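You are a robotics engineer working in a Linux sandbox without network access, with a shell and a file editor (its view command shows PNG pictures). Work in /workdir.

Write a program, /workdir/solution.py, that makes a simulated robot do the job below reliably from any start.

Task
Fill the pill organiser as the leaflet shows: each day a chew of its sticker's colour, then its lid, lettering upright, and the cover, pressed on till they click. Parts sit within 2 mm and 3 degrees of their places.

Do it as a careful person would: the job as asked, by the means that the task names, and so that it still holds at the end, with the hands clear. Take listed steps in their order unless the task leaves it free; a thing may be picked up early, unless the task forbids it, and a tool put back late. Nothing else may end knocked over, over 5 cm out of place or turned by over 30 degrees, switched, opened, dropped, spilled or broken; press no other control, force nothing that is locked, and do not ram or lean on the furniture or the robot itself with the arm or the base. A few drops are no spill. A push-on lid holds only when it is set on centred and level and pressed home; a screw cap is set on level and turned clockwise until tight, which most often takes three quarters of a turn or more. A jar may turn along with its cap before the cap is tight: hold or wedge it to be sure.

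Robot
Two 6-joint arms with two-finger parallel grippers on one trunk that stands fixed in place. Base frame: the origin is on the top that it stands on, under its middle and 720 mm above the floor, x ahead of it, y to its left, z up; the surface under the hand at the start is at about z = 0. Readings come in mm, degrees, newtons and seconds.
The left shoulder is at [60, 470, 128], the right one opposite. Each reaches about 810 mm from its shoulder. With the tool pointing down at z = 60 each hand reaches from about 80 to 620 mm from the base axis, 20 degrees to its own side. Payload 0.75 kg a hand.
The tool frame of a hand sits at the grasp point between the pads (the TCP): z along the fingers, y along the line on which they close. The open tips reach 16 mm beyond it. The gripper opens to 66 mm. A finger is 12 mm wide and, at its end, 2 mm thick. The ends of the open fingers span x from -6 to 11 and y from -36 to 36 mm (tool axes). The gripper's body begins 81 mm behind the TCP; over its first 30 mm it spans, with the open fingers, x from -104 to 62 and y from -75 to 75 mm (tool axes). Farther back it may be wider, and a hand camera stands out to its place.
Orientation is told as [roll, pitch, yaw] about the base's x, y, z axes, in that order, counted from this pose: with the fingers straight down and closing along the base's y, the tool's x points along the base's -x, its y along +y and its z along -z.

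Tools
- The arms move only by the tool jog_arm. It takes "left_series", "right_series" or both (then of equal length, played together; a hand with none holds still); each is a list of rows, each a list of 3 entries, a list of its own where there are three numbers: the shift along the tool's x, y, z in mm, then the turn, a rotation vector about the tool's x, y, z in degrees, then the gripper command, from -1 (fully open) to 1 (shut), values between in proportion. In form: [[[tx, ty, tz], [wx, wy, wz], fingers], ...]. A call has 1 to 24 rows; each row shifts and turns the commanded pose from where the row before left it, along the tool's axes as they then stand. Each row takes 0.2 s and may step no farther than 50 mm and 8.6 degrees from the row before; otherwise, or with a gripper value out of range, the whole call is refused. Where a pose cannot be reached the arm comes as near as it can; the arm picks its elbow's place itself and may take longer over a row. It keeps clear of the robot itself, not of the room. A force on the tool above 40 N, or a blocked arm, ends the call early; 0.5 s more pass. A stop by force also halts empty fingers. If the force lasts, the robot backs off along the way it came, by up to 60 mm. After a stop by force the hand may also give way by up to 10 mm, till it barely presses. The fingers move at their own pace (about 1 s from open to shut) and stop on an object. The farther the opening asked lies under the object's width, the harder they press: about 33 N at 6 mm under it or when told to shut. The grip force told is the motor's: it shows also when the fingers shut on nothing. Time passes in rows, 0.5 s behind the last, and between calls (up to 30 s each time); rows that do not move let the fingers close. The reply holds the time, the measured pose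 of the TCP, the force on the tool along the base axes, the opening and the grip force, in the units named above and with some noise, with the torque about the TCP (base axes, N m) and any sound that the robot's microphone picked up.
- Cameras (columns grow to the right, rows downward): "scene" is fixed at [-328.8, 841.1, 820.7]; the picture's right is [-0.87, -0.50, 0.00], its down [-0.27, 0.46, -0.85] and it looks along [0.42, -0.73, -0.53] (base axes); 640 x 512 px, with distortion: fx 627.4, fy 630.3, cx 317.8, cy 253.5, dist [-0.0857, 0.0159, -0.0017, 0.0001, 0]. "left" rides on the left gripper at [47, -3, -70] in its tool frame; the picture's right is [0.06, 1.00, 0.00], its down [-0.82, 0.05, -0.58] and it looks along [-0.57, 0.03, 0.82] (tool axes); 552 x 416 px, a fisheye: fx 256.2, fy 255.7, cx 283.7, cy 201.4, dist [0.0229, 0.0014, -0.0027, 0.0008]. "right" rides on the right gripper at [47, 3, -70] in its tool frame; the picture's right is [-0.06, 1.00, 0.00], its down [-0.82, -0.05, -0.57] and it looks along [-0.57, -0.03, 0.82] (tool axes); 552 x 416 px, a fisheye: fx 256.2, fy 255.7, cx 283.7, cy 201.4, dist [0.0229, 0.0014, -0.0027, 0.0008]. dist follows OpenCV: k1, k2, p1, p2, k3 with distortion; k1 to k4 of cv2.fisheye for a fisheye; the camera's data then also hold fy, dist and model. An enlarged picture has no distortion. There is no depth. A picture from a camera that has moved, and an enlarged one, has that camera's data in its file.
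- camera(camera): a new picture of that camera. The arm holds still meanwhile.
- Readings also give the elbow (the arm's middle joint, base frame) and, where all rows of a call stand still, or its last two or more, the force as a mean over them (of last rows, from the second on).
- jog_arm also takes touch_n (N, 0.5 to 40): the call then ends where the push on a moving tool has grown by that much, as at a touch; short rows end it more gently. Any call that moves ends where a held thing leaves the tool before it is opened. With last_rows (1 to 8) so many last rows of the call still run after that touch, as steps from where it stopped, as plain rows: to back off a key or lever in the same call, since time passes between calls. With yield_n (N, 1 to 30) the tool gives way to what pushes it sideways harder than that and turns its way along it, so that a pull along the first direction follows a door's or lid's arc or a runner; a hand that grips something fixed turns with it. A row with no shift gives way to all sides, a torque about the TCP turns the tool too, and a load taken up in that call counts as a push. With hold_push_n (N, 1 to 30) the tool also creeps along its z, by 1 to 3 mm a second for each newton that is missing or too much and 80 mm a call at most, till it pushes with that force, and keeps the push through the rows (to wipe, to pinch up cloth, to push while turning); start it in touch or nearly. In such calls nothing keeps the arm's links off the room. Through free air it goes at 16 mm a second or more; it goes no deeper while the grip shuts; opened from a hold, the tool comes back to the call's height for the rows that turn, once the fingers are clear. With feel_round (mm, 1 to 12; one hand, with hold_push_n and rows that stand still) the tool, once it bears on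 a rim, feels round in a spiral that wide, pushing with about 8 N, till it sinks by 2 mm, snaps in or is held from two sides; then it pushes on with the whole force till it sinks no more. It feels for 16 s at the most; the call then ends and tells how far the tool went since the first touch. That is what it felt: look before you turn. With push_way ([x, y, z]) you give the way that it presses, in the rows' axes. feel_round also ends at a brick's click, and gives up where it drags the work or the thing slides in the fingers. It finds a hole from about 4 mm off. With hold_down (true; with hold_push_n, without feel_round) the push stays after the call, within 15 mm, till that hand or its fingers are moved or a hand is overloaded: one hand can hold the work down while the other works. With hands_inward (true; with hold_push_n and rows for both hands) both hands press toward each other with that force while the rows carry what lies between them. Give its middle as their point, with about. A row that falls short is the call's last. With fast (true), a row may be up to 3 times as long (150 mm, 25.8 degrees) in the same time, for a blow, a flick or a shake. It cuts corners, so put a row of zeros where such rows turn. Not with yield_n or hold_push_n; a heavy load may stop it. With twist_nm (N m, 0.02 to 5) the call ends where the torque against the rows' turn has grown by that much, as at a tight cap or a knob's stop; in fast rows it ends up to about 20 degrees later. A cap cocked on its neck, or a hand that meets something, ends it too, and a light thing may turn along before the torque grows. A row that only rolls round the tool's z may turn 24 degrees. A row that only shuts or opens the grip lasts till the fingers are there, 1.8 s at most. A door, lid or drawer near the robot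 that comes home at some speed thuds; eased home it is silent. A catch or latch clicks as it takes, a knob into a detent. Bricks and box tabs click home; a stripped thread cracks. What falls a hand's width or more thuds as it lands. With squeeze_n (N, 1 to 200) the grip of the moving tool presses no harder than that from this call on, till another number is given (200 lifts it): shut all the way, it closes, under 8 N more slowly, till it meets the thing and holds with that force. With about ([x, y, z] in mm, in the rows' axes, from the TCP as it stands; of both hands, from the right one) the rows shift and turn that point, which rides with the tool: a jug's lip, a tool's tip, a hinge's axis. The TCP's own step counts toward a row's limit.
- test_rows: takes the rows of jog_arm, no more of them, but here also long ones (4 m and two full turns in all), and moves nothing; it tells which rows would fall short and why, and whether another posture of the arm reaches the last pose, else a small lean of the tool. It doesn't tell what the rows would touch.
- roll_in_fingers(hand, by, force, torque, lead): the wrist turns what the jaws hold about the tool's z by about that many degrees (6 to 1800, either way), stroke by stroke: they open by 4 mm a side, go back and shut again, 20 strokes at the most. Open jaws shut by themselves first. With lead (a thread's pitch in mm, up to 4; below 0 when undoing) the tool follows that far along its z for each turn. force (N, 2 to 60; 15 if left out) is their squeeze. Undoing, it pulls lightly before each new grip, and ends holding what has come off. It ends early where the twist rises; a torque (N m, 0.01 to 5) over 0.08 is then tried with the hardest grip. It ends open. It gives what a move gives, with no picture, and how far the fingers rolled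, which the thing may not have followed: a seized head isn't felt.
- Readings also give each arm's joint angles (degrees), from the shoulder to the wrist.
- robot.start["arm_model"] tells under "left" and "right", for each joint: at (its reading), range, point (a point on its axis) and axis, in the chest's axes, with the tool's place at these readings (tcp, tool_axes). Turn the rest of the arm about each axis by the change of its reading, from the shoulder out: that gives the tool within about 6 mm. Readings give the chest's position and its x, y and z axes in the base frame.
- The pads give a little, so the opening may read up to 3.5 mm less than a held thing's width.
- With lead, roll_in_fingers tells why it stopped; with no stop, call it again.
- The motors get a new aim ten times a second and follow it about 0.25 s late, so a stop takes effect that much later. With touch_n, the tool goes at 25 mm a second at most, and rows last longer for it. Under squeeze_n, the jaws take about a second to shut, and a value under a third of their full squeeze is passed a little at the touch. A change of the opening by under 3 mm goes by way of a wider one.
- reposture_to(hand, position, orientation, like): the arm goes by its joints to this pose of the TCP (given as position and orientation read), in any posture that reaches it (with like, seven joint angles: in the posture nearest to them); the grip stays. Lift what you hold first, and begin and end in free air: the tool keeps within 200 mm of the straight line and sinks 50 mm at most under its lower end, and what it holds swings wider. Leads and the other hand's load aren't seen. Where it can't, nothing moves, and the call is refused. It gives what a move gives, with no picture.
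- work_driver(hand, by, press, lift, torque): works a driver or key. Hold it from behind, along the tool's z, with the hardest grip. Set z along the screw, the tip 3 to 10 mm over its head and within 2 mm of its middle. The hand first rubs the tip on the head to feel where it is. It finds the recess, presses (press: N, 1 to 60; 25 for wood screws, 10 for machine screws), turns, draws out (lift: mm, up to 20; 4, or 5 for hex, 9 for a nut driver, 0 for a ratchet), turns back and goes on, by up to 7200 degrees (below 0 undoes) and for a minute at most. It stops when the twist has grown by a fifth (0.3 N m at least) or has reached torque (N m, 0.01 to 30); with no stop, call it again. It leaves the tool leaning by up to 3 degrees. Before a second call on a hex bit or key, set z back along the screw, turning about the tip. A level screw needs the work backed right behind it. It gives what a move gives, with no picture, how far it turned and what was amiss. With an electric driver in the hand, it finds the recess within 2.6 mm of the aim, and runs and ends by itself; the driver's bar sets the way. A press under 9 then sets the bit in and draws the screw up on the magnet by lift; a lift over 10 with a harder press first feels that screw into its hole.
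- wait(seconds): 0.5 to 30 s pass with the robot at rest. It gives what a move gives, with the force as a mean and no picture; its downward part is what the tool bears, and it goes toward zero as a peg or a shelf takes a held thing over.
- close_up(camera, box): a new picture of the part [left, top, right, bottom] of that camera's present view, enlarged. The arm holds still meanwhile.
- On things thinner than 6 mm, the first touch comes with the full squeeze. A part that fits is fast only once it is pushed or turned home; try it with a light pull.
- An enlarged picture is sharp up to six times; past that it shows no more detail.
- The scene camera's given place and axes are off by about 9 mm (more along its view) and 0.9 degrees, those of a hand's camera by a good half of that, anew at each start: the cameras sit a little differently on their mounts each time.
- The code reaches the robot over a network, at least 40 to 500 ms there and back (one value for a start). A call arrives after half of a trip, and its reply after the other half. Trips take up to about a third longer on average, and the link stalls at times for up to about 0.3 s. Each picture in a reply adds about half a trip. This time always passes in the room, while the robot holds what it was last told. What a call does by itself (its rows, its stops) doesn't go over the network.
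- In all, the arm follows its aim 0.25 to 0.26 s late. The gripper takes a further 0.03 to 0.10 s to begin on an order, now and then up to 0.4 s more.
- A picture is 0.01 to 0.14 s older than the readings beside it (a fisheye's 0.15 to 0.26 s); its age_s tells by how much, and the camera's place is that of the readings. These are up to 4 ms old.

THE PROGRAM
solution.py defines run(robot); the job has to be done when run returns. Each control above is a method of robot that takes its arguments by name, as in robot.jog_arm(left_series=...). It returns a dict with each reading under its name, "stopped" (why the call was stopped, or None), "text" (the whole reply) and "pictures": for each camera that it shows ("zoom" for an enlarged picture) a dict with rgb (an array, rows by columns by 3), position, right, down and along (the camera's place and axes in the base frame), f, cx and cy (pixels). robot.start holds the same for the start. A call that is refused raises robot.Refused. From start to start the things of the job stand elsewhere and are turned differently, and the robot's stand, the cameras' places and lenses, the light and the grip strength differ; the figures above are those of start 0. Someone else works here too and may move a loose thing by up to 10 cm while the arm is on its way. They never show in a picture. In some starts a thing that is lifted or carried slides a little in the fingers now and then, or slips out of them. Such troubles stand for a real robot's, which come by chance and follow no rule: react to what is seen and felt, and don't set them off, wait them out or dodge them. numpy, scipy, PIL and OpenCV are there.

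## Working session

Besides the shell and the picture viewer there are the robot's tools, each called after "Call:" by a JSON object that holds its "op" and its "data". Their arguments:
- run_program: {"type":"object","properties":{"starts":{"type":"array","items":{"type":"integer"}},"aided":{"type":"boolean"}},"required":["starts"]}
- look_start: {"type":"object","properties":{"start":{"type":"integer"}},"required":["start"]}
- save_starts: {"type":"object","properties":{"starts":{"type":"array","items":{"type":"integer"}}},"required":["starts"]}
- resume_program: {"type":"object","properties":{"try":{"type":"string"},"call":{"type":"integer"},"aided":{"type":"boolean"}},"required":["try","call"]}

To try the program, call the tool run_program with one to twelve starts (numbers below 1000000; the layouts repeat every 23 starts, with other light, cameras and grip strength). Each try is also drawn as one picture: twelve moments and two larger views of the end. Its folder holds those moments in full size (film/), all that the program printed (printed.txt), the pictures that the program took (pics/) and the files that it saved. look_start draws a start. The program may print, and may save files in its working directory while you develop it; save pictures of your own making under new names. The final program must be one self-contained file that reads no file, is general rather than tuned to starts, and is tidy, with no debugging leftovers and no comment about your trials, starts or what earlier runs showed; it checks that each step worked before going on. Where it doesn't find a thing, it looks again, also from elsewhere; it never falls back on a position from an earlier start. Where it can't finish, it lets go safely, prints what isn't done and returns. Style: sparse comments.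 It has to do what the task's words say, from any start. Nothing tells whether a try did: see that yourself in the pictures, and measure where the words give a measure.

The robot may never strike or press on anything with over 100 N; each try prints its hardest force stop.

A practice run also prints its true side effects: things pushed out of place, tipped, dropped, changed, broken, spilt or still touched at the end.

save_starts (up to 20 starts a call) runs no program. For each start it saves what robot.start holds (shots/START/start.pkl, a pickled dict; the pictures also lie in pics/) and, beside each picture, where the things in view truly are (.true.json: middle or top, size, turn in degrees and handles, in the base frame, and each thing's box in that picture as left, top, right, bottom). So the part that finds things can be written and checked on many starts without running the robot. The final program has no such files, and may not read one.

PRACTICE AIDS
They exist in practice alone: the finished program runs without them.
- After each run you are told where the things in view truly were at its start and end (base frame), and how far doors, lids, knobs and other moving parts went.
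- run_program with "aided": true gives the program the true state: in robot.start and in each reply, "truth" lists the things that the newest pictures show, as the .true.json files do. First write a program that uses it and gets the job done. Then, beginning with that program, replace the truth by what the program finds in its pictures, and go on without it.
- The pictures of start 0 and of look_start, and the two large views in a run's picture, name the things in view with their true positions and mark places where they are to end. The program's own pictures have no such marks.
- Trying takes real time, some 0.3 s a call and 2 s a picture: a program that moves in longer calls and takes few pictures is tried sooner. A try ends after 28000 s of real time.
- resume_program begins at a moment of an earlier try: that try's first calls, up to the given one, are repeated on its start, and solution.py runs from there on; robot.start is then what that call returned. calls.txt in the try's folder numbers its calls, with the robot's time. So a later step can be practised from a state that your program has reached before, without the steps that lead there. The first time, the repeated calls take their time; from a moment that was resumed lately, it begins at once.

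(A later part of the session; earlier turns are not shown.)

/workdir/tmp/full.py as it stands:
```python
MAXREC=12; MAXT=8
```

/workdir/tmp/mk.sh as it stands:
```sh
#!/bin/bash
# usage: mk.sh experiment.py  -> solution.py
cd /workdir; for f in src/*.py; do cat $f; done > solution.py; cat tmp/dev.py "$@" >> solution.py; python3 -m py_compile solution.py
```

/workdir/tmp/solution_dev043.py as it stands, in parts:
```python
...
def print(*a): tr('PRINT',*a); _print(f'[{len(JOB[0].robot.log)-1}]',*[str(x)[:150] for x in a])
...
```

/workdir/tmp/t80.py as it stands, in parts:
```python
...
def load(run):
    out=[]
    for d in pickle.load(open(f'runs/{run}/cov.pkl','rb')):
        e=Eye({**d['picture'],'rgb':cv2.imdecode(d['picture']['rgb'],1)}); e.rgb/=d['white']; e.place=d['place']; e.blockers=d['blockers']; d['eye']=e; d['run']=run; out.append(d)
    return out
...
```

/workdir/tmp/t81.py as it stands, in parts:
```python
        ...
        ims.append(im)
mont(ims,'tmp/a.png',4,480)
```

Call:
{"op": "run_program", "data": {"starts": [80,81,82,83,85,86,87,88,89,90]}}

```text
start 80: the program ran to its end; ended at 793 s after 523 calls; force stops 0; side effects: none; picture: runs/046_start80/film.png
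truly, at the start (base frame, mm): calcium chew middle [258.0, 93.0, 7.0], turned 9.0 degrees; iron chew middle [201.0, -30.0, 7.0], turned 97.0 degrees; calcium chew middle [367.0, 202.0, 7.0], turned 170.0 degrees; zinc chew middle [117.0, 107.0, 7.0], turned 48.0 degrees; iron chew middle [168.0, 13.0, 7.0], turned 94.0 degrees; calcium chew middle [293.0, -299.0, 7.0], turned 138.0 degrees; zinc chew middle [315.0, 166.0, 7.0], turned -65.0 degrees; monday lid middle [201.0, -543.0, 8.0], turned -46.0 degrees; tuesday lid middle [280.0, -413.0, 8.0], turned 104.0 degrees; wednesday lid middle [388.0, -285.0, 8.0], turned 121.0 degrees; thursday lid middle [383.0, -553.0, 8.0], turned -120.0 degrees; friday lid middle [207.0, -243.0, 8.0], turned -91.0 degrees; saturday lid middle [154.0, -301.0, 8.0], turned 179.0 degrees; sunday lid middle [356.0, -352.0, 8.0], turned -95.0 degrees; organiser cover middle [420.0, -60.0, 13.0], turned -97.0 degrees; pill organiser middle [318.0, -90.0, 20.0], turned -90.0 degrees
truly, at the end (base frame, mm): zinc chew middle [331.0, -198.0, 16.0], turned -179.0 degrees; monday lid middle [330.0, 17.0, 37.0], turned -90.0 degrees; tuesday lid middle [330.0, -19.0, 37.0], turned -90.0 degrees; wednesday lid middle [331.0, -55.0, 37.0], turned -90.0 degrees; thursday lid middle [331.0, -91.0, 37.0], turned -90.0 degrees; friday lid middle [331.0, -127.0, 37.0], turned -90.0 degrees; saturday lid middle [331.0, -163.0, 37.0], turned -90.0 degrees; sunday lid middle [331.0, -199.0, 37.0], turned -90.0 degrees; organiser cover middle [331.0, -91.0, 35.0], turned -90.0 degrees; price ticket middle [230.0, 392.0, 29.0], turned -90.0 degrees; lane divider middle [377.0, 407.0, 30.0], turned -90.0 degrees; lane divider middle [377.0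, 443.0, 30.0], turned -90.0 degrees; price ticket middle [230.0, 480.0, 29.0], turned -90.0 degrees; lane divider middle [377.0, 371.0, 30.0], turned -90.0 degrees; lane divider middle [377.0, 479.0, 30.0], turned -90.0 degrees; ticket holder middle [230.0, 392.0, 8.0], turned -90.0 degrees
The organiser is filled and closed.

start 81: the program ran to its end; ended at 822 s after 552 calls; force stops 0; side effects: none; picture: runs/046_start81/film.png
truly, at the start (base frame, mm): calcium chew middle [485.0, -36.0, 7.0], turned -35.0 degrees; iron chew middle [231.0, -192.0, 7.0], turned -112.0 degrees; calcium chew middle [479.0, 150.0, 7.0], turned 156.0 degrees; zinc chew middle [259.0, 152.0, 7.0], turned 116.0 degrees; iron chew middle [392.0, 124.0, 7.0], turned 86.0 degrees; calcium chew middle [186.0, 159.0, 7.0], turned -52.0 degrees; zinc chew middle [178.0, -117.0, 7.0], turned -145.0 degrees; monday lid middle [354.0, -439.0, 8.0], turned 14.0 degrees; tuesday lid middle [193.0, -461.0, 8.0], turned -69.0 degrees; wednesday lid middle [48.0, -275.0, 8.0], turned -40.0 degrees; thursday lid middle [195.0, -369.0, 8.0], turned 37.0 degrees; friday lid middle [411.0, -393.0, 8.0], turned -1.0 degrees; saturday lid middle [395.0, -305.0, 8.0], turned -14.0 degrees; sunday lid middle [164.0, -258.0, 8.0], turned -28.0 degrees; organiser cover middle [424.0, -82.0, 13.0], turned -90.0 degrees; pill organiser middle [318.0, -90.0, 20.0], turned -90.0 degrees
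truly, at the end (base frame, mm): zinc chew middle [331.0, -197.0, 16.0], turned 0.0 degrees; calcium chew middle [331.0, 20.0, 16.0], turned 90.0 degrees; monday lid middle [331.0, 19.0, 37.0], turned -91.0 degrees; tuesday lid middle [331.0, -17.0, 37.0], turned -90.0 degrees; wednesday lid middle [331.0, -53.0, 37.0], turned -90.0 degrees; thursday lid middle [331.0, -89.0, 37.0], turned -90.0 degrees; friday lid middle [331.0, -125.0, 37.0], turned -90.0 degrees; saturday lid middle [331.0, -161.0, 37.0], turned -90.0 degrees; sunday lid middle [331.0, -197.0, 37.0], turned -90.0 degrees; organiser cover middle [331.0, -89.0, 35.0], turned -90.0 degrees; lane divider middle [377.0, 407.0, 30.0], turned -90.0 degrees; lane divider middle [377.0, 371.0, 30.0], turned -90.0 degrees; ticket holder middle [230.0, 392.0, 8.0], turned -90.0 degrees; divider holder middle [377.0, 425.0, 10.0], turned -90.0 degrees; price ticket middle [230.0, 304.0, 29.0], turned -90.0 degrees; pill organiser middle [319.0, -89.0, 20.0], turned -90.0 degrees
Trying again: the right arm does not reach
The organiser is filled and closed.

start 82: the program ran to its end; ended at 1139 s after 589 calls; force stops 0; side effects: none; picture: runs/046_start82/film.png
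truly, at the start (base frame, mm): calcium chew middle [423.0, 374.0, 7.0], turned -25.0 degrees; iron chew middle [234.0, 93.0, 7.0], turned 67.0 degrees; calcium chew middle [403.0, 211.0, 7.0], turned 148.0 degrees; zinc chew middle [192.0, 108.0, 7.0], turned -95.0 degrees; iron chew middle [451.0, 160.0, 7.0], turned -119.0 degrees; calcium chew middle [167.0, 144.0, 7.0], turned 105.0 degrees; zinc chew middle [168.0, 211.0, 7.0], turned -11.0 degrees; monday lid middle [302.0, -441.0, 8.0], turned -108.0 degrees; tuesday lid middle [271.0, -228.0, 8.0], turned -156.0 degrees; wednesday lid middle [182.0, -103.0, 8.0], turned -158.0 degrees; thursday lid middle [217.0, -21.0, 8.0], turned 114.0 degrees; friday lid middle [220.0, -343.0, 8.0], turned -122.0 degrees; saturday lid middle [467.0, -414.0, 8.0], turned -115.0 degrees; sunday lid middle [378.0, -367.0, 8.0], turned -119.0 degrees; organiser cover middle [448.0, -71.0, 13.0], turned -104.0 degrees; pill organiser middle [318.0, -40.0, 20.0], turned -90.0 degrees
truly, at the end (base frame, mm): calcium chew middle [331.0, -112.0, 16.0], turned -90.0 degrees; iron chew middle [331.0, -77.0, 16.0], turned 90.0 degrees; zinc chew middle [331.0, -146.0, 16.0], turned -91.0 degrees; iron chew middle [331.0, 31.0, 16.0], turned 89.0 degrees; calcium chew middle [330.0, -5.0, 16.0], turned -90.0 degrees; zinc chew middle [331.0, -41.0, 16.0], turned 0.0 degrees; monday lid middle [331.0, 68.0, 37.0], turned -90.0 degrees; tuesday lid middle [331.0, 32.0, 37.0], turned -90.0 degrees; wednesday lid middle [331.0, -4.0, 37.0], turned -90.0 degrees; thursday lid middle [331.0, -40.0, 37.0], turned -90.0 degrees; friday lid middle [331.0, -76.0, 37.0], turned -90.0 degrees; saturday lid middle [331.0, -112.0, 37.0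], turned -90.0 degrees; sunday lid middle [331.0, -148.0, 37.0], turned -90.0 degrees; organiser cover middle [331.0, -40.0, 35.0], turned -90.0 degrees; price ticket middle [230.0, 442.0, 29.0], turned -90.0 degrees; lane divider middle [377.0, 421.0, 30.0], turned -90.0 degrees
Trying again: the Tuesday lid is not where it was
Trying again: the Tuesday lid is not where it was
The organiser is filled and closed.

start 83: the program ran to its end; ended at 1055 s after 615 calls; force stops 0; side effects: none; picture: runs/046_start83/film.png
truly, at the start (base frame, mm): calcium chew middle [374.0, 93.0, 7.0], turned -83.0 degrees; iron chew middle [220.0, 188.0, 7.0], turned -90.0 degrees; calcium chew middle [246.0, 90.0, 7.0], turned -160.0 degrees; zinc chew middle [440.0, 136.0, 7.0], turned -86.0 degrees; iron chew middle [458.0, 180.0, 7.0], turned -137.0 degrees; calcium chew middle [213.0, 42.0, 7.0], turned -63.0 degrees; zinc chew middle [277.0, 143.0, 7.0], turned -152.0 degrees; monday lid middle [314.0, -462.0, 8.0], turned 123.0 degrees; tuesday lid middle [230.0, -322.0, 8.0], turned -176.0 degrees; wednesday lid middle [437.0, -299.0, 8.0], turned -175.0 degrees; thursday lid middle [161.0, -358.0, 8.0], turned -139.0 degrees; friday lid middle [214.0, -109.0, 8.0], turned 79.0 degrees; saturday lid middle [158.0, -254.0, 8.0], turned 47.0 degrees; sunday lid middle [441.0, -393.0, 8.0], turned 159.0 degrees; organiser cover middle [453.0, -86.0, 13.0], turned -101.0 degrees; pill organiser middle [318.0, -90.0, 20.0], turned -90.0 degrees
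truly, at the end (base frame, mm): calcium chew middle [331.0, 18.0, 16.0], turned -90.0 degrees; zinc chew middle [331.0, -196.0, 16.0], turned 89.0 degrees; monday lid middle [331.0, 19.0, 37.0], turned -90.0 degrees; tuesday lid middle [331.0, -17.0, 37.0], turned -90.0 degrees; wednesday lid middle [331.0, -53.0, 37.0], turned -90.0 degrees; thursday lid middle [331.0, -89.0, 37.0], turned -90.0 degrees; friday lid middle [331.0, -125.0, 37.0], turned -90.0 degrees; saturday lid middle [331.0, -161.0, 37.0], turned -90.0 degrees; sunday lid middle [331.0, -197.0, 37.0], turned -90.0 degrees; organiser cover middle [331.0, -89.0, 35.0], turned -90.0 degrees; price ticket middle [230.0, 392.0, 29.0], turned -90.0 degrees; lane divider middle [377.0, 443.0, 30.0], turned -90.0 degrees; lane divider middle [377.0, 407.0, 30.0], turned -90.0 degrees; lane divider middle [377.0, 479.0, 30.0], turned -90.0 degrees; lane divider middle [377.0, 371.0, 30.0], turned -90.0 degrees; ticket holder middle [230.0, 392.0, 8.0], turned -90.0 degrees
The organiser is filled and closed.

start 85: the program ran to its end; ended at 1259 s after 738 calls; force stops 2, the hardest at 42 N; side effects: none; picture: runs/046_start85/film.png
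truly, at the start (base frame, mm): calcium chew middle [313.0, 199.0, 7.0], turned 11.0 degrees; iron chew middle [448.0, 203.0, 7.0], turned -137.0 degrees; calcium chew middle [142.0, -15.0, 7.0], turned 142.0 degrees; zinc chew middle [191.0, -94.0, 7.0], turned -161.0 degrees; iron chew middle [409.0, 195.0, 7.0], turned -164.0 degrees; calcium chew middle [401.0, 297.0, 7.0], turned 150.0 degrees; zinc chew middle [250.0, 215.0, 7.0], turned 93.0 degrees; monday lid middle [527.0, -459.0, 8.0], turned -126.0 degrees; tuesday lid middle [211.0, -146.0, 8.0], turned 105.0 degrees; wednesday lid middle [372.0, -352.0, 8.0], turned 72.0 degrees; thursday lid middle [249.0, -376.0, 8.0], turned -48.0 degrees; friday lid middle [197.0, -549.0, 8.0], turned 10.0 degrees; saturday lid middle [335.0, -447.0, 8.0], turned -120.0 degrees; sunday lid middle [135.0, -298.0, 8.0], turned -51.0 degrees; organiser cover middle [423.0, -24.0, 13.0], turned 92.0 degrees; pill organiser middle [318.0, -90.0, 20.0], turned -90.0 degrees
truly, at the end (base frame, mm): zinc chew middle [331.0, -195.0, 16.0], turned -90.0 degrees; monday lid middle [331.0, 19.0, 37.0], turned -90.0 degrees; tuesday lid middle [331.0, -17.0, 37.0], turned -90.0 degrees; wednesday lid middle [331.0, -53.0, 37.0], turned -90.0 degrees; thursday lid middle [331.0, -89.0, 37.0], turned -90.0 degrees; friday lid middle [331.0, -125.0, 37.0], turned -90.0 degrees; saturday lid middle [331.0, -161.0, 37.0], turned -90.0 degrees; sunday lid middle [331.0, -197.0, 37.0], turned -90.0 degrees; organiser cover middle [331.0, -89.0, 35.0], turned 90.0 degrees; lane divider middle [377.0, 407.0, 30.0], turned -90.0 degrees; lane divider middle [377.0, 371.0, 30.0], turned -90.0 degrees; divider holder middle [377.0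, 425.0, 10.0], turned -90.0 degrees; ticket holder middle [230.0, 392.0, 8.0], turned -90.0 degrees; price ticket middle [230.0, 304.0, 29.0], turned -90.0 degrees; pill organiser middle [319.0, -89.0, 20.0], turned -90.0 degrees
Trying again: the Friday lid is not where it was
Trying again: the Friday lid lies the other way round
Trying again: the right arm was stopped: stopped in row 17 (right hand): the arm was blocked (hand on something outside); the commanded pose is now the measured one
Trying again: the right arm was stopped: stopped in row 3 (right hand): the arm was blocked (forearm on something outside); the commanded pose is now the measured one
Trying again: the right arm was stopped: stopped in row 3 (right hand): the force on the tool passed its limit at 42 N (the readings are from after the stop); the commanded pose is now the measured one
Trying again: the right arm was stopped: stopped in row 4 (right hand): the force on the tool passed its limit at 40 N (the readings are from after the stop); the commanded pose is now the measured one
The organiser is filled and closed.

start 86: the program ran to its end; ended at 925 s after 620 calls; force stops 0; side effects: none; picture: runs/046_start86/film.png
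truly, at the start (base frame, mm): calcium chew middle [274.0, 104.0, 7.0], turned -148.0 degrees; iron chew middle [154.0, -72.0, 7.0], turned 106.0 degrees; calcium chew middle [222.0, 14.0, 7.0], turned 14.0 degrees; zinc chew middle [446.0, 189.0, 7.0], turned -19.0 degrees; iron chew middle [284.0, 241.0, 7.0], turned -144.0 degrees; calcium chew middle [413.0, 124.0, 7.0], turned 158.0 degrees; zinc chew middle [498.0, 190.0, 7.0], turned -165.0 degrees; monday lid middle [445.0, -285.0, 8.0], turned -96.0 degrees; tuesday lid middle [290.0, -455.0, 8.0], turned -66.0 degrees; wednesday lid middle [147.0, -304.0, 8.0], turned 178.0 degrees; thursday lid middle [125.0, -169.0, 8.0], turned -95.0 degrees; friday lid middle [222.0, -47.0, 8.0], turned -14.0 degrees; saturday lid middle [497.0, -357.0, 8.0], turned 48.0 degrees; sunday lid middle [517.0, -462.0, 8.0], turned -67.0 degrees; organiser cover middle [442.0, -49.0, 13.0], turned -108.0 degrees; pill organiser middle [318.0, -90.0, 20.0], turned -90.0 degrees
truly, at the end (base frame, mm): zinc chew middle [330.0, -199.0, 16.0], turned -180.0 degrees; monday lid middle [330.0, 17.0, 37.0], turned -90.0 degrees; tuesday lid middle [330.0, -19.0, 37.0], turned -89.0 degrees; wednesday lid middle [330.0, -55.0, 37.0], turned -90.0 degrees; thursday lid middle [330.0, -91.0, 37.0], turned -90.0 degrees; friday lid middle [331.0, -127.0, 37.0], turned -90.0 degrees; saturday lid middle [331.0, -163.0, 37.0], turned -90.0 degrees; sunday lid middle [331.0, -198.0, 37.0], turned -90.0 degrees; organiser cover middle [330.0, -91.0, 35.0], turned -90.0 degrees; price ticket middle [230.0, 392.0, 29.0], turned -90.0 degrees; lane divider middle [377.0, 407.0, 30.0], turned -90.0 degrees; lane divider middle [377.0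, 443.0, 30.0], turned -90.0 degrees; price ticket middle [230.0, 480.0, 29.0], turned -90.0 degrees; lane divider middle [377.0, 371.0, 30.0], turned -90.0 degrees; lane divider middle [377.0, 479.0, 30.0], turned -90.0 degrees; ticket holder middle [230.0, 392.0, 8.0], turned -90.0 degrees
The organiser is filled and closed.

start 87: the program ran to its end; ended at 969 s after 655 calls; force stops 0; side effects: none; picture: runs/046_start87/film.png
truly, at the start (base frame, mm): calcium chew middle [358.0, 72.0, 7.0], turned 85.0 degrees; iron chew middle [402.0, 58.0, 7.0], turned 17.0 degrees; calcium chew middle [159.0, 32.0, 7.0], turned 27.0 degrees; zinc chew middle [98.0, 133.0, 7.0], turned -126.0 degrees; iron chew middle [370.0, 111.0, 7.0], turned 126.0 degrees; calcium chew middle [206.0, 159.0, 7.0], turned -174.0 degrees; zinc chew middle [252.0, 244.0, 7.0], turned -102.0 degrees; monday lid middle [280.0, -474.0, 8.0], turned 102.0 degrees; tuesday lid middle [316.0, -543.0, 8.0], turned -92.0 degrees; wednesday lid middle [336.0, -339.0, 8.0], turned 83.0 degrees; thursday lid middle [442.0, -324.0, 8.0], turned -169.0 degrees; friday lid middle [109.0, -207.0, 8.0], turned -118.0 degrees; saturday lid middle [435.0, -433.0, 8.0], turned 131.0 degrees; sunday lid middle [187.0, -417.0, 8.0], turned 21.0 degrees; organiser cover middle [379.0, -120.0, 13.0], turned -89.0 degrees; pill organiser middle [268.0, -140.0, 20.0], turned -90.0 degrees
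truly, at the end (base frame, mm): zinc chew middle [280.0, -247.0, 16.0], turned -91.0 degrees; monday lid middle [281.0, -31.0, 37.0], turned -90.0 degrees; tuesday lid middle [281.0, -67.0, 37.0], turned -90.0 degrees; wednesday lid middle [281.0, -103.0, 37.0], turned -90.0 degrees; thursday lid middle [281.0, -139.0, 37.0], turned -90.0 degrees; friday lid middle [281.0, -175.0, 37.0], turned -90.0 degrees; saturday lid middle [281.0, -211.0, 37.0], turned -90.0 degrees; sunday lid middle [281.0, -247.0, 37.0], turned -90.0 degrees; organiser cover middle [281.0, -139.0, 35.0], turned -90.0 degrees; lane divider middle [327.0, 393.0, 30.0], turned -90.0 degrees; lane divider middle [327.0, 357.0, 30.0], turned -90.0 degrees; lane divider middle [327.0, 321.0, 30.0], turned -90.0 degrees; divider holder middle [327.0, 375.0, 10.0], turned -90.0 degrees; price ticket middle [180.0, 342.0, 29.0], turned -90.0 degrees; ticket holder middle [180.0, 342.0, 8.0], turned -90.0 degrees; price ticket middle [180.0, 254.0, 29.0], turned -90.0 degrees
The organiser is filled and closed.

start 88: the program ran to its end; ended at 785 s after 522 calls; force stops 0; side effects: none; picture: runs/046_start88/film.png
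truly, at the start (base frame, mm): calcium chew middle [200.0, -63.0, 7.0], turned 62.0 degrees; iron chew middle [333.0, 108.0, 7.0], turned 8.0 degrees; calcium chew middle [296.0, 187.0, 7.0], turned 42.0 degrees; zinc chew middle [132.0, 33.0, 7.0], turned -12.0 degrees; iron chew middle [213.0, 127.0, 7.0], turned 174.0 degrees; calcium chew middle [238.0, 174.0, 7.0], turned -47.0 degrees; zinc chew middle [242.0, 80.0, 7.0], turned 114.0 degrees; monday lid middle [509.0, -396.0, 8.0], turned -32.0 degrees; tuesday lid middle [450.0, -523.0, 8.0], turned 0.0 degrees; wednesday lid middle [186.0, -192.0, 8.0], turned 173.0 degrees; thursday lid middle [304.0, -331.0, 8.0], turned -81.0 degrees; friday lid middle [454.0, -312.0, 8.0], turned 90.0 degrees; saturday lid middle [268.0, -425.0, 8.0], turned 117.0 degrees; sunday lid middle [360.0, -440.0, 8.0], turned 161.0 degrees; organiser cover middle [425.0, -129.0, 13.0], turned -97.0 degrees; pill organiser middle [318.0, -90.0, 20.0], turned -90.0 degrees
truly, at the end (base frame, mm): calcium chew middle [331.0, 19.0, 16.0], turned 180.0 degrees; calcium chew middle [332.0, -161.0, 16.0], turned 180.0 degrees; zinc chew middle [331.0, -197.0, 16.0], turned 90.0 degrees; monday lid middle [331.0, 19.0, 37.0], turned -90.0 degrees; tuesday lid middle [331.0, -17.0, 37.0], turned -90.0 degrees; wednesday lid middle [331.0, -53.0, 37.0], turned -90.0 degrees; thursday lid middle [331.0, -89.0, 37.0], turned -90.0 degrees; friday lid middle [331.0, -125.0, 37.0], turned -90.0 degrees; saturday lid middle [331.0, -161.0, 37.0], turned -90.0 degrees; sunday lid middle [331.0, -197.0, 37.0], turned -90.0 degrees; organiser cover middle [331.0, -89.0, 35.0], turned -90.0 degrees; price ticket middle [230.0, 392.0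, 29.0], turned -90.0 degrees; lane divider middle [377.0, 443.0, 30.0], turned -90.0 degrees; lane divider middle [377.0, 407.0, 30.0], turned -90.0 degrees; price ticket middle [230.0, 480.0, 29.0], turned -90.0 degrees; lane divider middle [377.0, 479.0, 30.0], turned -90.0 degrees
The organiser is filled and closed.

start 89: the program ran to its end; ended at 1054 s after 597 calls; force stops 0; side effects: none; picture: runs/046_start89/film.png
truly, at the start (base frame, mm): calcium chew middle [115.0, -74.0, 7.0], turned -77.0 degrees; iron chew middle [329.0, 226.0, 7.0], turned 106.0 degrees; calcium chew middle [221.0, 5.0, 7.0], turned 101.0 degrees; zinc chew middle [228.0, 62.0, 7.0], turned 64.0 degrees; iron chew middle [403.0, 89.0, 7.0], turned 172.0 degrees; calcium chew middle [136.0, 81.0, 7.0], turned 175.0 degrees; zinc chew middle [278.0, 94.0, 7.0], turned 79.0 degrees; monday lid middle [407.0, -407.0, 8.0], turned 167.0 degrees; tuesday lid middle [292.0, -323.0, 8.0], turned 65.0 degrees; wednesday lid middle [169.0, -133.0, 8.0], turned 12.0 degrees; thursday lid middle [195.0, -218.0, 8.0], turned -90.0 degrees; friday lid middle [232.0, -63.0, 8.0], turned 1.0 degrees; saturday lid middle [155.0, -18.0, 8.0], turned -47.0 degrees; sunday lid middle [110.0, -334.0, 8.0], turned 4.0 degrees; organiser cover middle [442.0, -115.0, 13.0], turned -90.0 degrees; pill organiser middle [318.0, -90.0, 20.0], turned -90.0 degrees
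truly, at the end (base frame, mm): zinc chew middle [332.0, -197.0, 16.0], turned 0.0 degrees; monday lid middle [331.0, 18.0, 37.0], turned -90.0 degrees; tuesday lid middle [331.0, -18.0, 37.0], turned -90.0 degrees; wednesday lid middle [331.0, -54.0, 37.0], turned -90.0 degrees; thursday lid middle [331.0, -90.0, 37.0], turned -90.0 degrees; friday lid middle [331.0, -126.0, 37.0], turned -90.0 degrees; saturday lid middle [331.0, -162.0, 37.0], turned -90.0 degrees; sunday lid middle [331.0, -198.0, 37.0], turned -90.0 degrees; organiser cover middle [331.0, -90.0, 35.0], turned -90.0 degrees; price ticket middle [230.0, 392.0, 29.0], turned -90.0 degrees; lane divider middle [377.0, 443.0, 30.0], turned -90.0 degrees; lane divider middle [377.0, 407.0, 30.0], turned -90.0 degrees; lane divider middle [377.0, 371.0, 30.0], turned -90.0 degrees; ticket holder middle [230.0, 392.0, 8.0], turned -90.0 degrees; divider holder middle [377.0, 425.0, 10.0], turned -90.0 degrees; price ticket middle [230.0, 304.0, 29.0], turned -90.0 degrees
The organiser is filled and closed.

start 90: the program ran to its end; ended at 905 s after 607 calls; force stops 0; side effects: none; picture: runs/046_start90/film.png
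truly, at the start (base frame, mm): calcium chew middle [30.0, 186.0, 7.0], turned 38.0 degrees; iron chew middle [164.0, 135.0, 7.0], turned 33.0 degrees; calcium chew middle [236.0, 182.0, 7.0], turned -70.0 degrees; zinc chew middle [368.0, 55.0, 7.0], turned -121.0 degrees; iron chew middle [222.0, 246.0, 7.0], turned 173.0 degrees; calcium chew middle [144.0, -59.0, 7.0], turned -116.0 degrees; zinc chew middle [200.0, 289.0, 7.0], turned -41.0 degrees; monday lid middle [328.0, -483.0, 8.0], turned 33.0 degrees; tuesday lid middle [531.0, -305.0, 8.0], turned -59.0 degrees; wednesday lid middle [318.0, -243.0, 8.0], turned -7.0 degrees; thursday lid middle [159.0, -120.0, 8.0], turned -133.0 degrees; friday lid middle [134.0, 71.0, 8.0], turned -69.0 degrees; saturday lid middle [195.0, -247.0, 8.0], turned -68.0 degrees; sunday lid middle [50.0, -290.0, 8.0], turned 99.0 degrees; organiser cover middle [414.0, -108.0, 13.0], turned -104.0 degrees; pill organiser middle [268.0, -40.0, 20.0], turned -90.0 degrees
truly, at the end (base frame, mm): calcium chew middle [282.0, -111.0, 16.0], turned 0.0 degrees; iron chew middle [282.0, -76.0, 16.0], turned 180.0 degrees; calcium chew middle [281.0, 69.0, 16.0], turned 90.0 degrees; zinc chew middle [282.0, -146.0, 16.0], turned -180.0 degrees; zinc chew middle [281.0, -38.0, 16.0], turned 180.0 degrees; monday lid middle [281.0, 69.0, 37.0], turned -90.0 degrees; tuesday lid middle [281.0, 33.0, 37.0], turned -90.0 degrees; wednesday lid middle [281.0, -3.0, 37.0], turned -90.0 degrees; thursday lid middle [281.0, -39.0, 37.0], turned -90.0 degrees; friday lid middle [281.0, -75.0, 37.0], turned -90.0 degrees; saturday lid middle [281.0, -111.0, 37.0], turned -90.0 degrees; sunday lid middle [281.0, -147.0, 37.0],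 turned -90.0 degrees; organiser cover middle [281.0, -39.0, 35.0], turned -90.0 degrees; lane divider middle [327.0, 421.0, 30.0], turned -90.0 degrees; lane divider middle [327.0, 457.0, 30.0], turned -90.0 degrees; lane divider middle [327.0, 493.0, 30.0], turned -90.0 degrees
The organiser is filled and closed.
```

```bash
cd /workdir && ls runs/046_start85 runs/046_start85/film; ls runs/046_start85/pics | wc -l; ls runs/046_start85/pics | tail -5; grep -n -i "stop\|block" runs/046_start85/calls.txt | cut -c1-260; head -5 runs/046_start85/calls.txt | cut -c1-260
```

```text
runs/046_start85:
calls.txt
film
film.png
pics
printed.txt
solution.py

runs/046_start85/film:
00_0s.png
01_39s.png
02_95s.png
03_153s.png
04_212s.png
05_302s.png
06_419s.png
07_574s.png
08_760s.png
09_938s.png
10_1098s.png
11_1259s.png
344
778_right.png
780_right.json
780_right.png
782_right.json
782_right.png
1 4.3 s jog_arm
2 4.6 s test_rows
3 6.9 s jog_arm
4 7.1 s camera
5 7.8 s close_up
```

View /workdir/runs/046_start85/film.png

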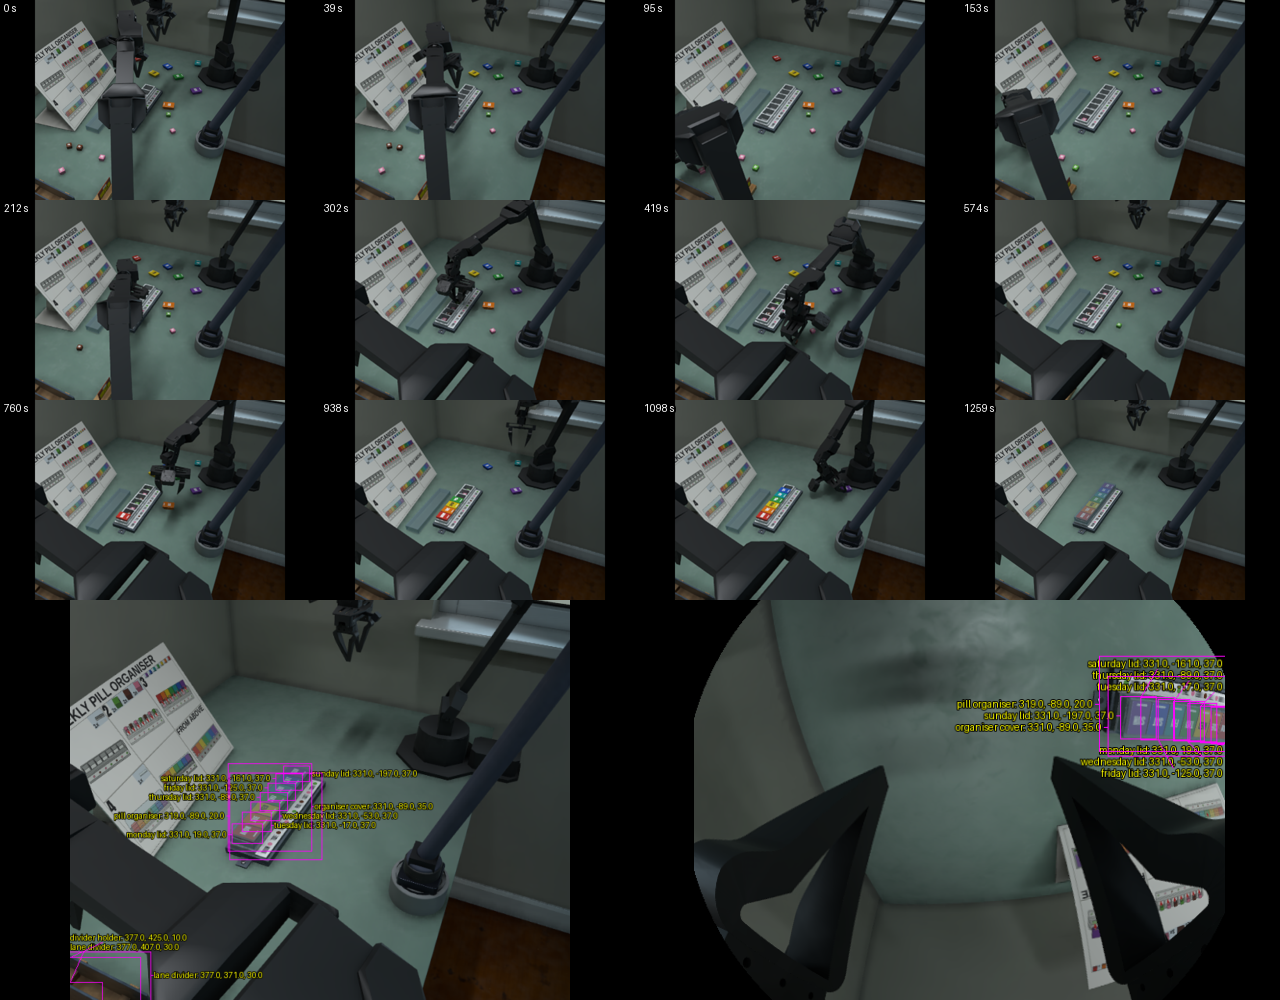

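```bash
cd /workdir && cat runs/046_start85/printed.txt | cut -c1-200; python3 - <<'E'
import json,glob,os,numpy as np
for f in sorted(glob.glob('runs/046_start85/pics/*.json'))[-62:]:
    d=json.load(open(f)); print(os.path.basename(f),np.round(d['position']),np.round(d['along'],2),np.round(d['right'],2))
E
sed -n '590,700p' runs/046_start85/calls.txt | awk '{printf "%s:%s:%s ",$1,$2,substr($4,1,4)}'
```

```text
Trying again: the Friday lid is not where it was
Trying again: the Friday lid lies the other way round
Trying again: the right arm was stopped: stopped in row 17 (right hand): the arm was blocked (hand on something outside); the commanded pose is now the measured one
Trying again: the right arm was stopped: stopped in row 3 (right hand): the arm was blocked (forearm on something outside); the commanded pose is now the measured one
Trying again: the right arm was stopped: stopped in row 3 (right hand): the force on the tool passed its limit at 42 N (the readings are from after the stop); the commanded pose is now the measured on
Trying again: the right arm was stopped: stopped in row 4 (right hand): the force on the tool passed its limit at 40 N (the readings are from after the stop); the commanded pose is now the measured on
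The organiser is filled and closed.
449_right.json [ 504. -492.  156.] [ 0.33  0.48 -0.81] [-0.8   0.61  0.03]
451_zoom.json [ 504. -492.  156.] [ 0.33  0.48 -0.81] [-0.8   0.61  0.03]
453_zoom.json [ 498. -498.  109.] [ 0.35  0.46 -0.82] [-0.77  0.64  0.03]
470_zoom.json [333. -28. 129.] [ 0.02  0.56 -0.83] [-1.    0.05  0.01]
478_zoom.json [338. -32. 131.] [-0.    0.57 -0.82] [-1.    0.04  0.03]
497_zoom.json [335. -32. 151.] [ 0.01  0.62 -0.78] [-1.    0.05  0.03]
501_right.json [ 221. -194.  161.] [-0.13  0.56 -0.82] [-0.98 -0.2   0.02]
503_zoom.json [ 221. -194.  161.] [-0.13  0.56 -0.82] [-0.98 -0.2   0.02]
505_zoom.json [ 224. -196.  106.] [-0.14  0.55 -0.82] [-0.98 -0.2   0.03]
523_zoom.json [338.  18. 136.] [-0.06 -0.57 -0.82] [ 1.   -0.06 -0.03]
532_zoom.json [338.  21. 153.] [-0.05 -0.57 -0.82] [ 1.   -0.05 -0.03]
536_right.json [ 355. -394.  156.] [ 0.2   0.54 -0.82] [-0.92  0.39  0.03]
538_zoom.json [ 355. -394.  156.] [ 0.2   0.54 -0.82] [-0.92  0.39  0.03]
540_zoom.json [ 357. -394.  108.] [ 0.19  0.54 -0.82] [-0.93  0.37  0.02]
547_zoom.json [337. -18. 135.] [-0.06 -0.58 -0.81] [ 1.   -0.06 -0.03]
558_zoom.json [337. -16. 152.] [-0.05 -0.58 -0.82] [ 1.   -0.05 -0.02]
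561_right.json [ 223. -344.  160.] [ 0.35 -0.42 -0.84] [0.78 0.63 0.01]
563_zoom.json [ 223. -344.  159.] [ 0.35 -0.42 -0.84] [0.78 0.63 0.01]
565_zoom.json [ 222. -343.  107.] [ 0.33 -0.45 -0.83] [ 0.78  0.62 -0.03]
571_zoom.json [336. -52. 134.] [-0.05 -0.58 -0.81] [ 1.   -0.06 -0.02]
581_zoom.json [338. -50. 150.] [-0.07 -0.58 -0.81] [ 1.   -0.06 -0.04]
585_right.json [ 179. -547.  165.] [ 0.33  0.05 -0.94] [-0.12  0.99  0.01]
588_right.json [ 179. -548.  164.] [ 0.33  0.05 -0.94] [-0.12  0.99  0.01]
590_zoom.json [ 179. -548.  163.] [ 0.32  0.05 -0.94] [-0.12  0.99  0.01]
592_right.json [ 180. -548.  204.] [ 0.33  0.06 -0.94] [-0.13  0.99  0.01]
595_right.json [ 188. -546.  166.] [ 0.21  0.04 -0.98] [-0.12  0.99  0.01]
597_zoom.json [ 188. -546.  166.] [ 0.21  0.04 -0.98] [-0.12  0.99  0.01]
599_right.json [ 191. -547.  207.] [ 0.22  0.03 -0.97] [-0.12  0.99  0.01]
603_right.json [ 262. -549.  207.] [ 0.2  -0.13 -0.97] [0.84 0.52 0.11]
606_right.json [ 206. -530.  171.] [ 0.04 -0.2  -0.98] [0.98 0.19 0.  ]
608_zoom.json [ 206. -530.  171.] [ 0.04 -0.2  -0.98] [0.98 0.19 0.  ]
611_right.json [ 208. -530.  206.] [ 0.05 -0.22 -0.97] [0.98 0.18 0.01]
615_right.json [ 233. -530.  208.] [-0.04 -0.21 -0.98] [ 1.    0.05 -0.05]
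618_right.json [ 268. -531.  208.] [-0.12 -0.18 -0.98] [ 0.99 -0.05 -0.12]
621_right.json [ 201. -544.  168.] [ 0.08  0.01 -1.  ] [-0.12  0.99 -0.  ]
623_zoom.json [ 201. -544.  168.] [ 0.08  0.01 -1.  ] [-0.12  0.99 -0.  ]
625_zoom.json [ 204. -542.  121.] [ 0.08  0.   -1.  ] [-0.12  0.99 -0.01]
641_right.json [145. -21. 159.] [ 0.55 -0.05 -0.83] [ 0.07  1.   -0.01]
643_zoom.json [145. -21. 159.] [ 0.55 -0.05 -0.83] [ 0.07  1.   -0.01]
645_zoom.json [144. -19. 115.] [ 0.56 -0.04 -0.83] [ 0.06  1.   -0.01]
652_zoom.json [338. -88. 138.] [-0.06 -0.56 -0.83] [ 1.   -0.06 -0.03]
666_zoom.json [338. -88. 152.] [-0.06 -0.57 -0.82] [ 1.   -0.06 -0.03]
669_right.json [ 359. -412.  158.] [-0.34 -0.45 -0.83] [ 0.83 -0.55 -0.04]
671_zoom.json [ 359. -412.  158.] [-0.34 -0.45 -0.83] [ 0.83 -0.55 -0.04]
673_zoom.json [ 358. -410.  106.] [-0.34 -0.46 -0.82] [ 0.83 -0.56 -0.03]
682_zoom.json [ 336. -124.  132.] [-0.06 -0.59 -0.81] [ 1.   -0.06 -0.03]
691_zoom.json [ 336. -123.  151.] [-0.05 -0.57 -0.82] [ 1.   -0.06 -0.02]
694_right.json [ 113. -268.  158.] [ 0.32 -0.47 -0.82] [ 0.81  0.58 -0.01]
697_right.json [ 117. -316.  170.] [-0.04 -0.05 -1.  ] [-0.59  0.81 -0.02]
699_zoom.json [ 117. -316.  170.] [-0.04 -0.05 -1.  ] [-0.59  0.81 -0.02]
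701_zoom.json [ 115. -315.  122.] [-0.04 -0.05 -1.  ] [-0.58  0.81 -0.02]
720_right.json [153. -55. 161.] [ 0.41  0.37 -0.83] [-0.65  0.76  0.02]
722_zoom.json [153. -55. 162.] [ 0.41  0.37 -0.83] [-0.65  0.76  0.02]
724_zoom.json [156. -52. 111.] [ 0.42  0.36 -0.83] [-0.65  0.76  0.  ]
747_zoom.json [ 335. -159.  135.] [-0.06 -0.58 -0.81] [ 1.   -0.06 -0.03]
755_zoom.json [ 337. -158.  151.] [-0.06 -0.57 -0.82] [ 1.   -0.07 -0.03]
759_right.json [426. -38. 201.] [-0.06  0.02 -1.  ] [ 1.   -0.04 -0.06]
762_right.json [430.   2. 162.] [-0.04 -0.45 -0.89] [ 1.   -0.02 -0.04]
764_right.json [430.  -1. 125.] [-0.04 -0.45 -0.89] [ 1.   -0.03 -0.03]
778_right.json [430.   4. 113.] [-0.02 -0.47 -0.88] [ 1.   -0.02 -0.01]
780_right.json [333. -63. 162.] [-0.04 -0.47 -0.88] [ 1.   -0.05 -0.02]
782_right.json [340. -61. 153.] [-0.05 -0.48 -0.88] [ 1.   -0.06 -0.02]
590:992.0:jog_ 591:992.2:clos 592:994.2:jog_ 593:995.7:jog_ 594:997.5:jog_ 595:999.2:jog_ 596:1001.0:jog_ 597:1005.8:jog_ 598:1006.0:clos 599:1007.9:jog_ 600:1009.6:jog_ 601:1011.4:jog_ 602:1013.2:jog_ 603:1014.9:jog_ 604:1016.7:jog_ 605:1018.4:jog_ 606:1020.2:jog_ 607:1021.5:jog_ 608:1023.5:jog_ 609:1025.3:jog_ 610:1027.9:jog_ 611:1029.4:jog_ 612:1029.7:clos 613:1030.7:test 614:1034.5:jog_ 615:1034.7:came 616:1035.5:test 617:1035.7:clos 618:1037.9:jog_ 619:1038.2:clos 620:1040.1:jog_ 621:1041.8:jog_ 622:1043.4:jog_ 623:1045.2:jog_ 624:1046.9:jog_ 625:1048.7:jog_ 626:1052.8:jog_ 627:1053.1:clos 628:1055.0:jog_ 629:1056.8:jog_ 630:1058.5:jog_ 631:1059.9:jog_ 632:1061.7:jog_ 633:1063.1:jog_ 634:1065.7:jog_ 635:1067.2:jog_ 636:1067.5:clos 637:1068.5:test 638:1071.8:jog_ 639:1072.1:came 640:1076.2:test 641:1081.8:jog_ 642:1082.1:came 643:1082.9:test 644:1083.1:clos 645:1085.3:jog_ 646:1085.5:clos 647:1087.5:jog_ 648:1089.0:jog_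 649:1090.8:jog_ 650:1092.5:jog_ 651:1094.3:jog_ 652:1096.1:jog_ 653:1097.7:jog_ 654:1103.3:jog_ 655:1105.2:jog_ 656:1107.0:jog_ 657:1108.7:jog_ 658:1110.5:jog_ 659:1112.2:jog_ 660:1113.6:jog_ 661:1116.4:jog_ 662:1117.4:test 663:1122.4:jog_ 664:1122.6:came 665:1123.3:test 666:1123.6:clos 667:1125.7:jog_ 668:1126.0:clos 669:1127.9:jog_ 670:1129.5:jog_ 671:1131.2:jog_ 672:1133.0:jog_ 673:1134.8:jog_ 674:1136.5:jog_ 675:1138.3:jog_ 676:1140.0:jog_ 677:1141.8:jog_ 678:1143.6:jog_ 679:1145.3:jog_ 680:1147.1:jog_ 681:1148.4:jog_ 682:1150.2:jog_ 683:1152.0:jog_ 684:1153.7:jog_ 685:1155.5:jog_ 686:1157.3:jog_ 687:1159.0:jog_ 688:1164.6:jog_ 689:1166.0:jog_ 690:1166.2:clos 691:1168.1:jog_ 692:1169.8:jog_ 693:1171.2:jog_ 694:1173.0:jog_ 695:1174.4:jog_ 696:1176.9:jog_ 697:1178.5:jog_ 698:1178.8:clos 699:1179.8:test 700:1180.3:test 
```

```bash
cd /workdir && python3 - <<'E'
import cv2,numpy as np
ns=['585_right','588_right','590_zoom','592_right','595_right','597_zoom','603_right','606_right','608_zoom','611_right','618_right','623_zoom']
ims=[]
for n in ns:
    im=cv2.imread(f'runs/046_start85/pics/{n}.png'); h,w=im.shape[:2]; s=min(400/w,310/h); im=cv2.resize(im,None,fx=s,fy=s,interpolation=cv2.INTER_AREA)
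    c=np.zeros((310,400,3),np.uint8); c[:im.shape[0],:im.shape[1]]=im; cv2.putText(c,n,(3,15),0,0.5,(0,255,255),1); ims.append(c)
cv2.imwrite('tmp/a.png',np.vstack([np.hstack(ims[i:i+4]) for i in range(0,12,4)]))
E
tmp/mk.sh tmp/trace.py tmp/full.py
```

```text
(no output)
```

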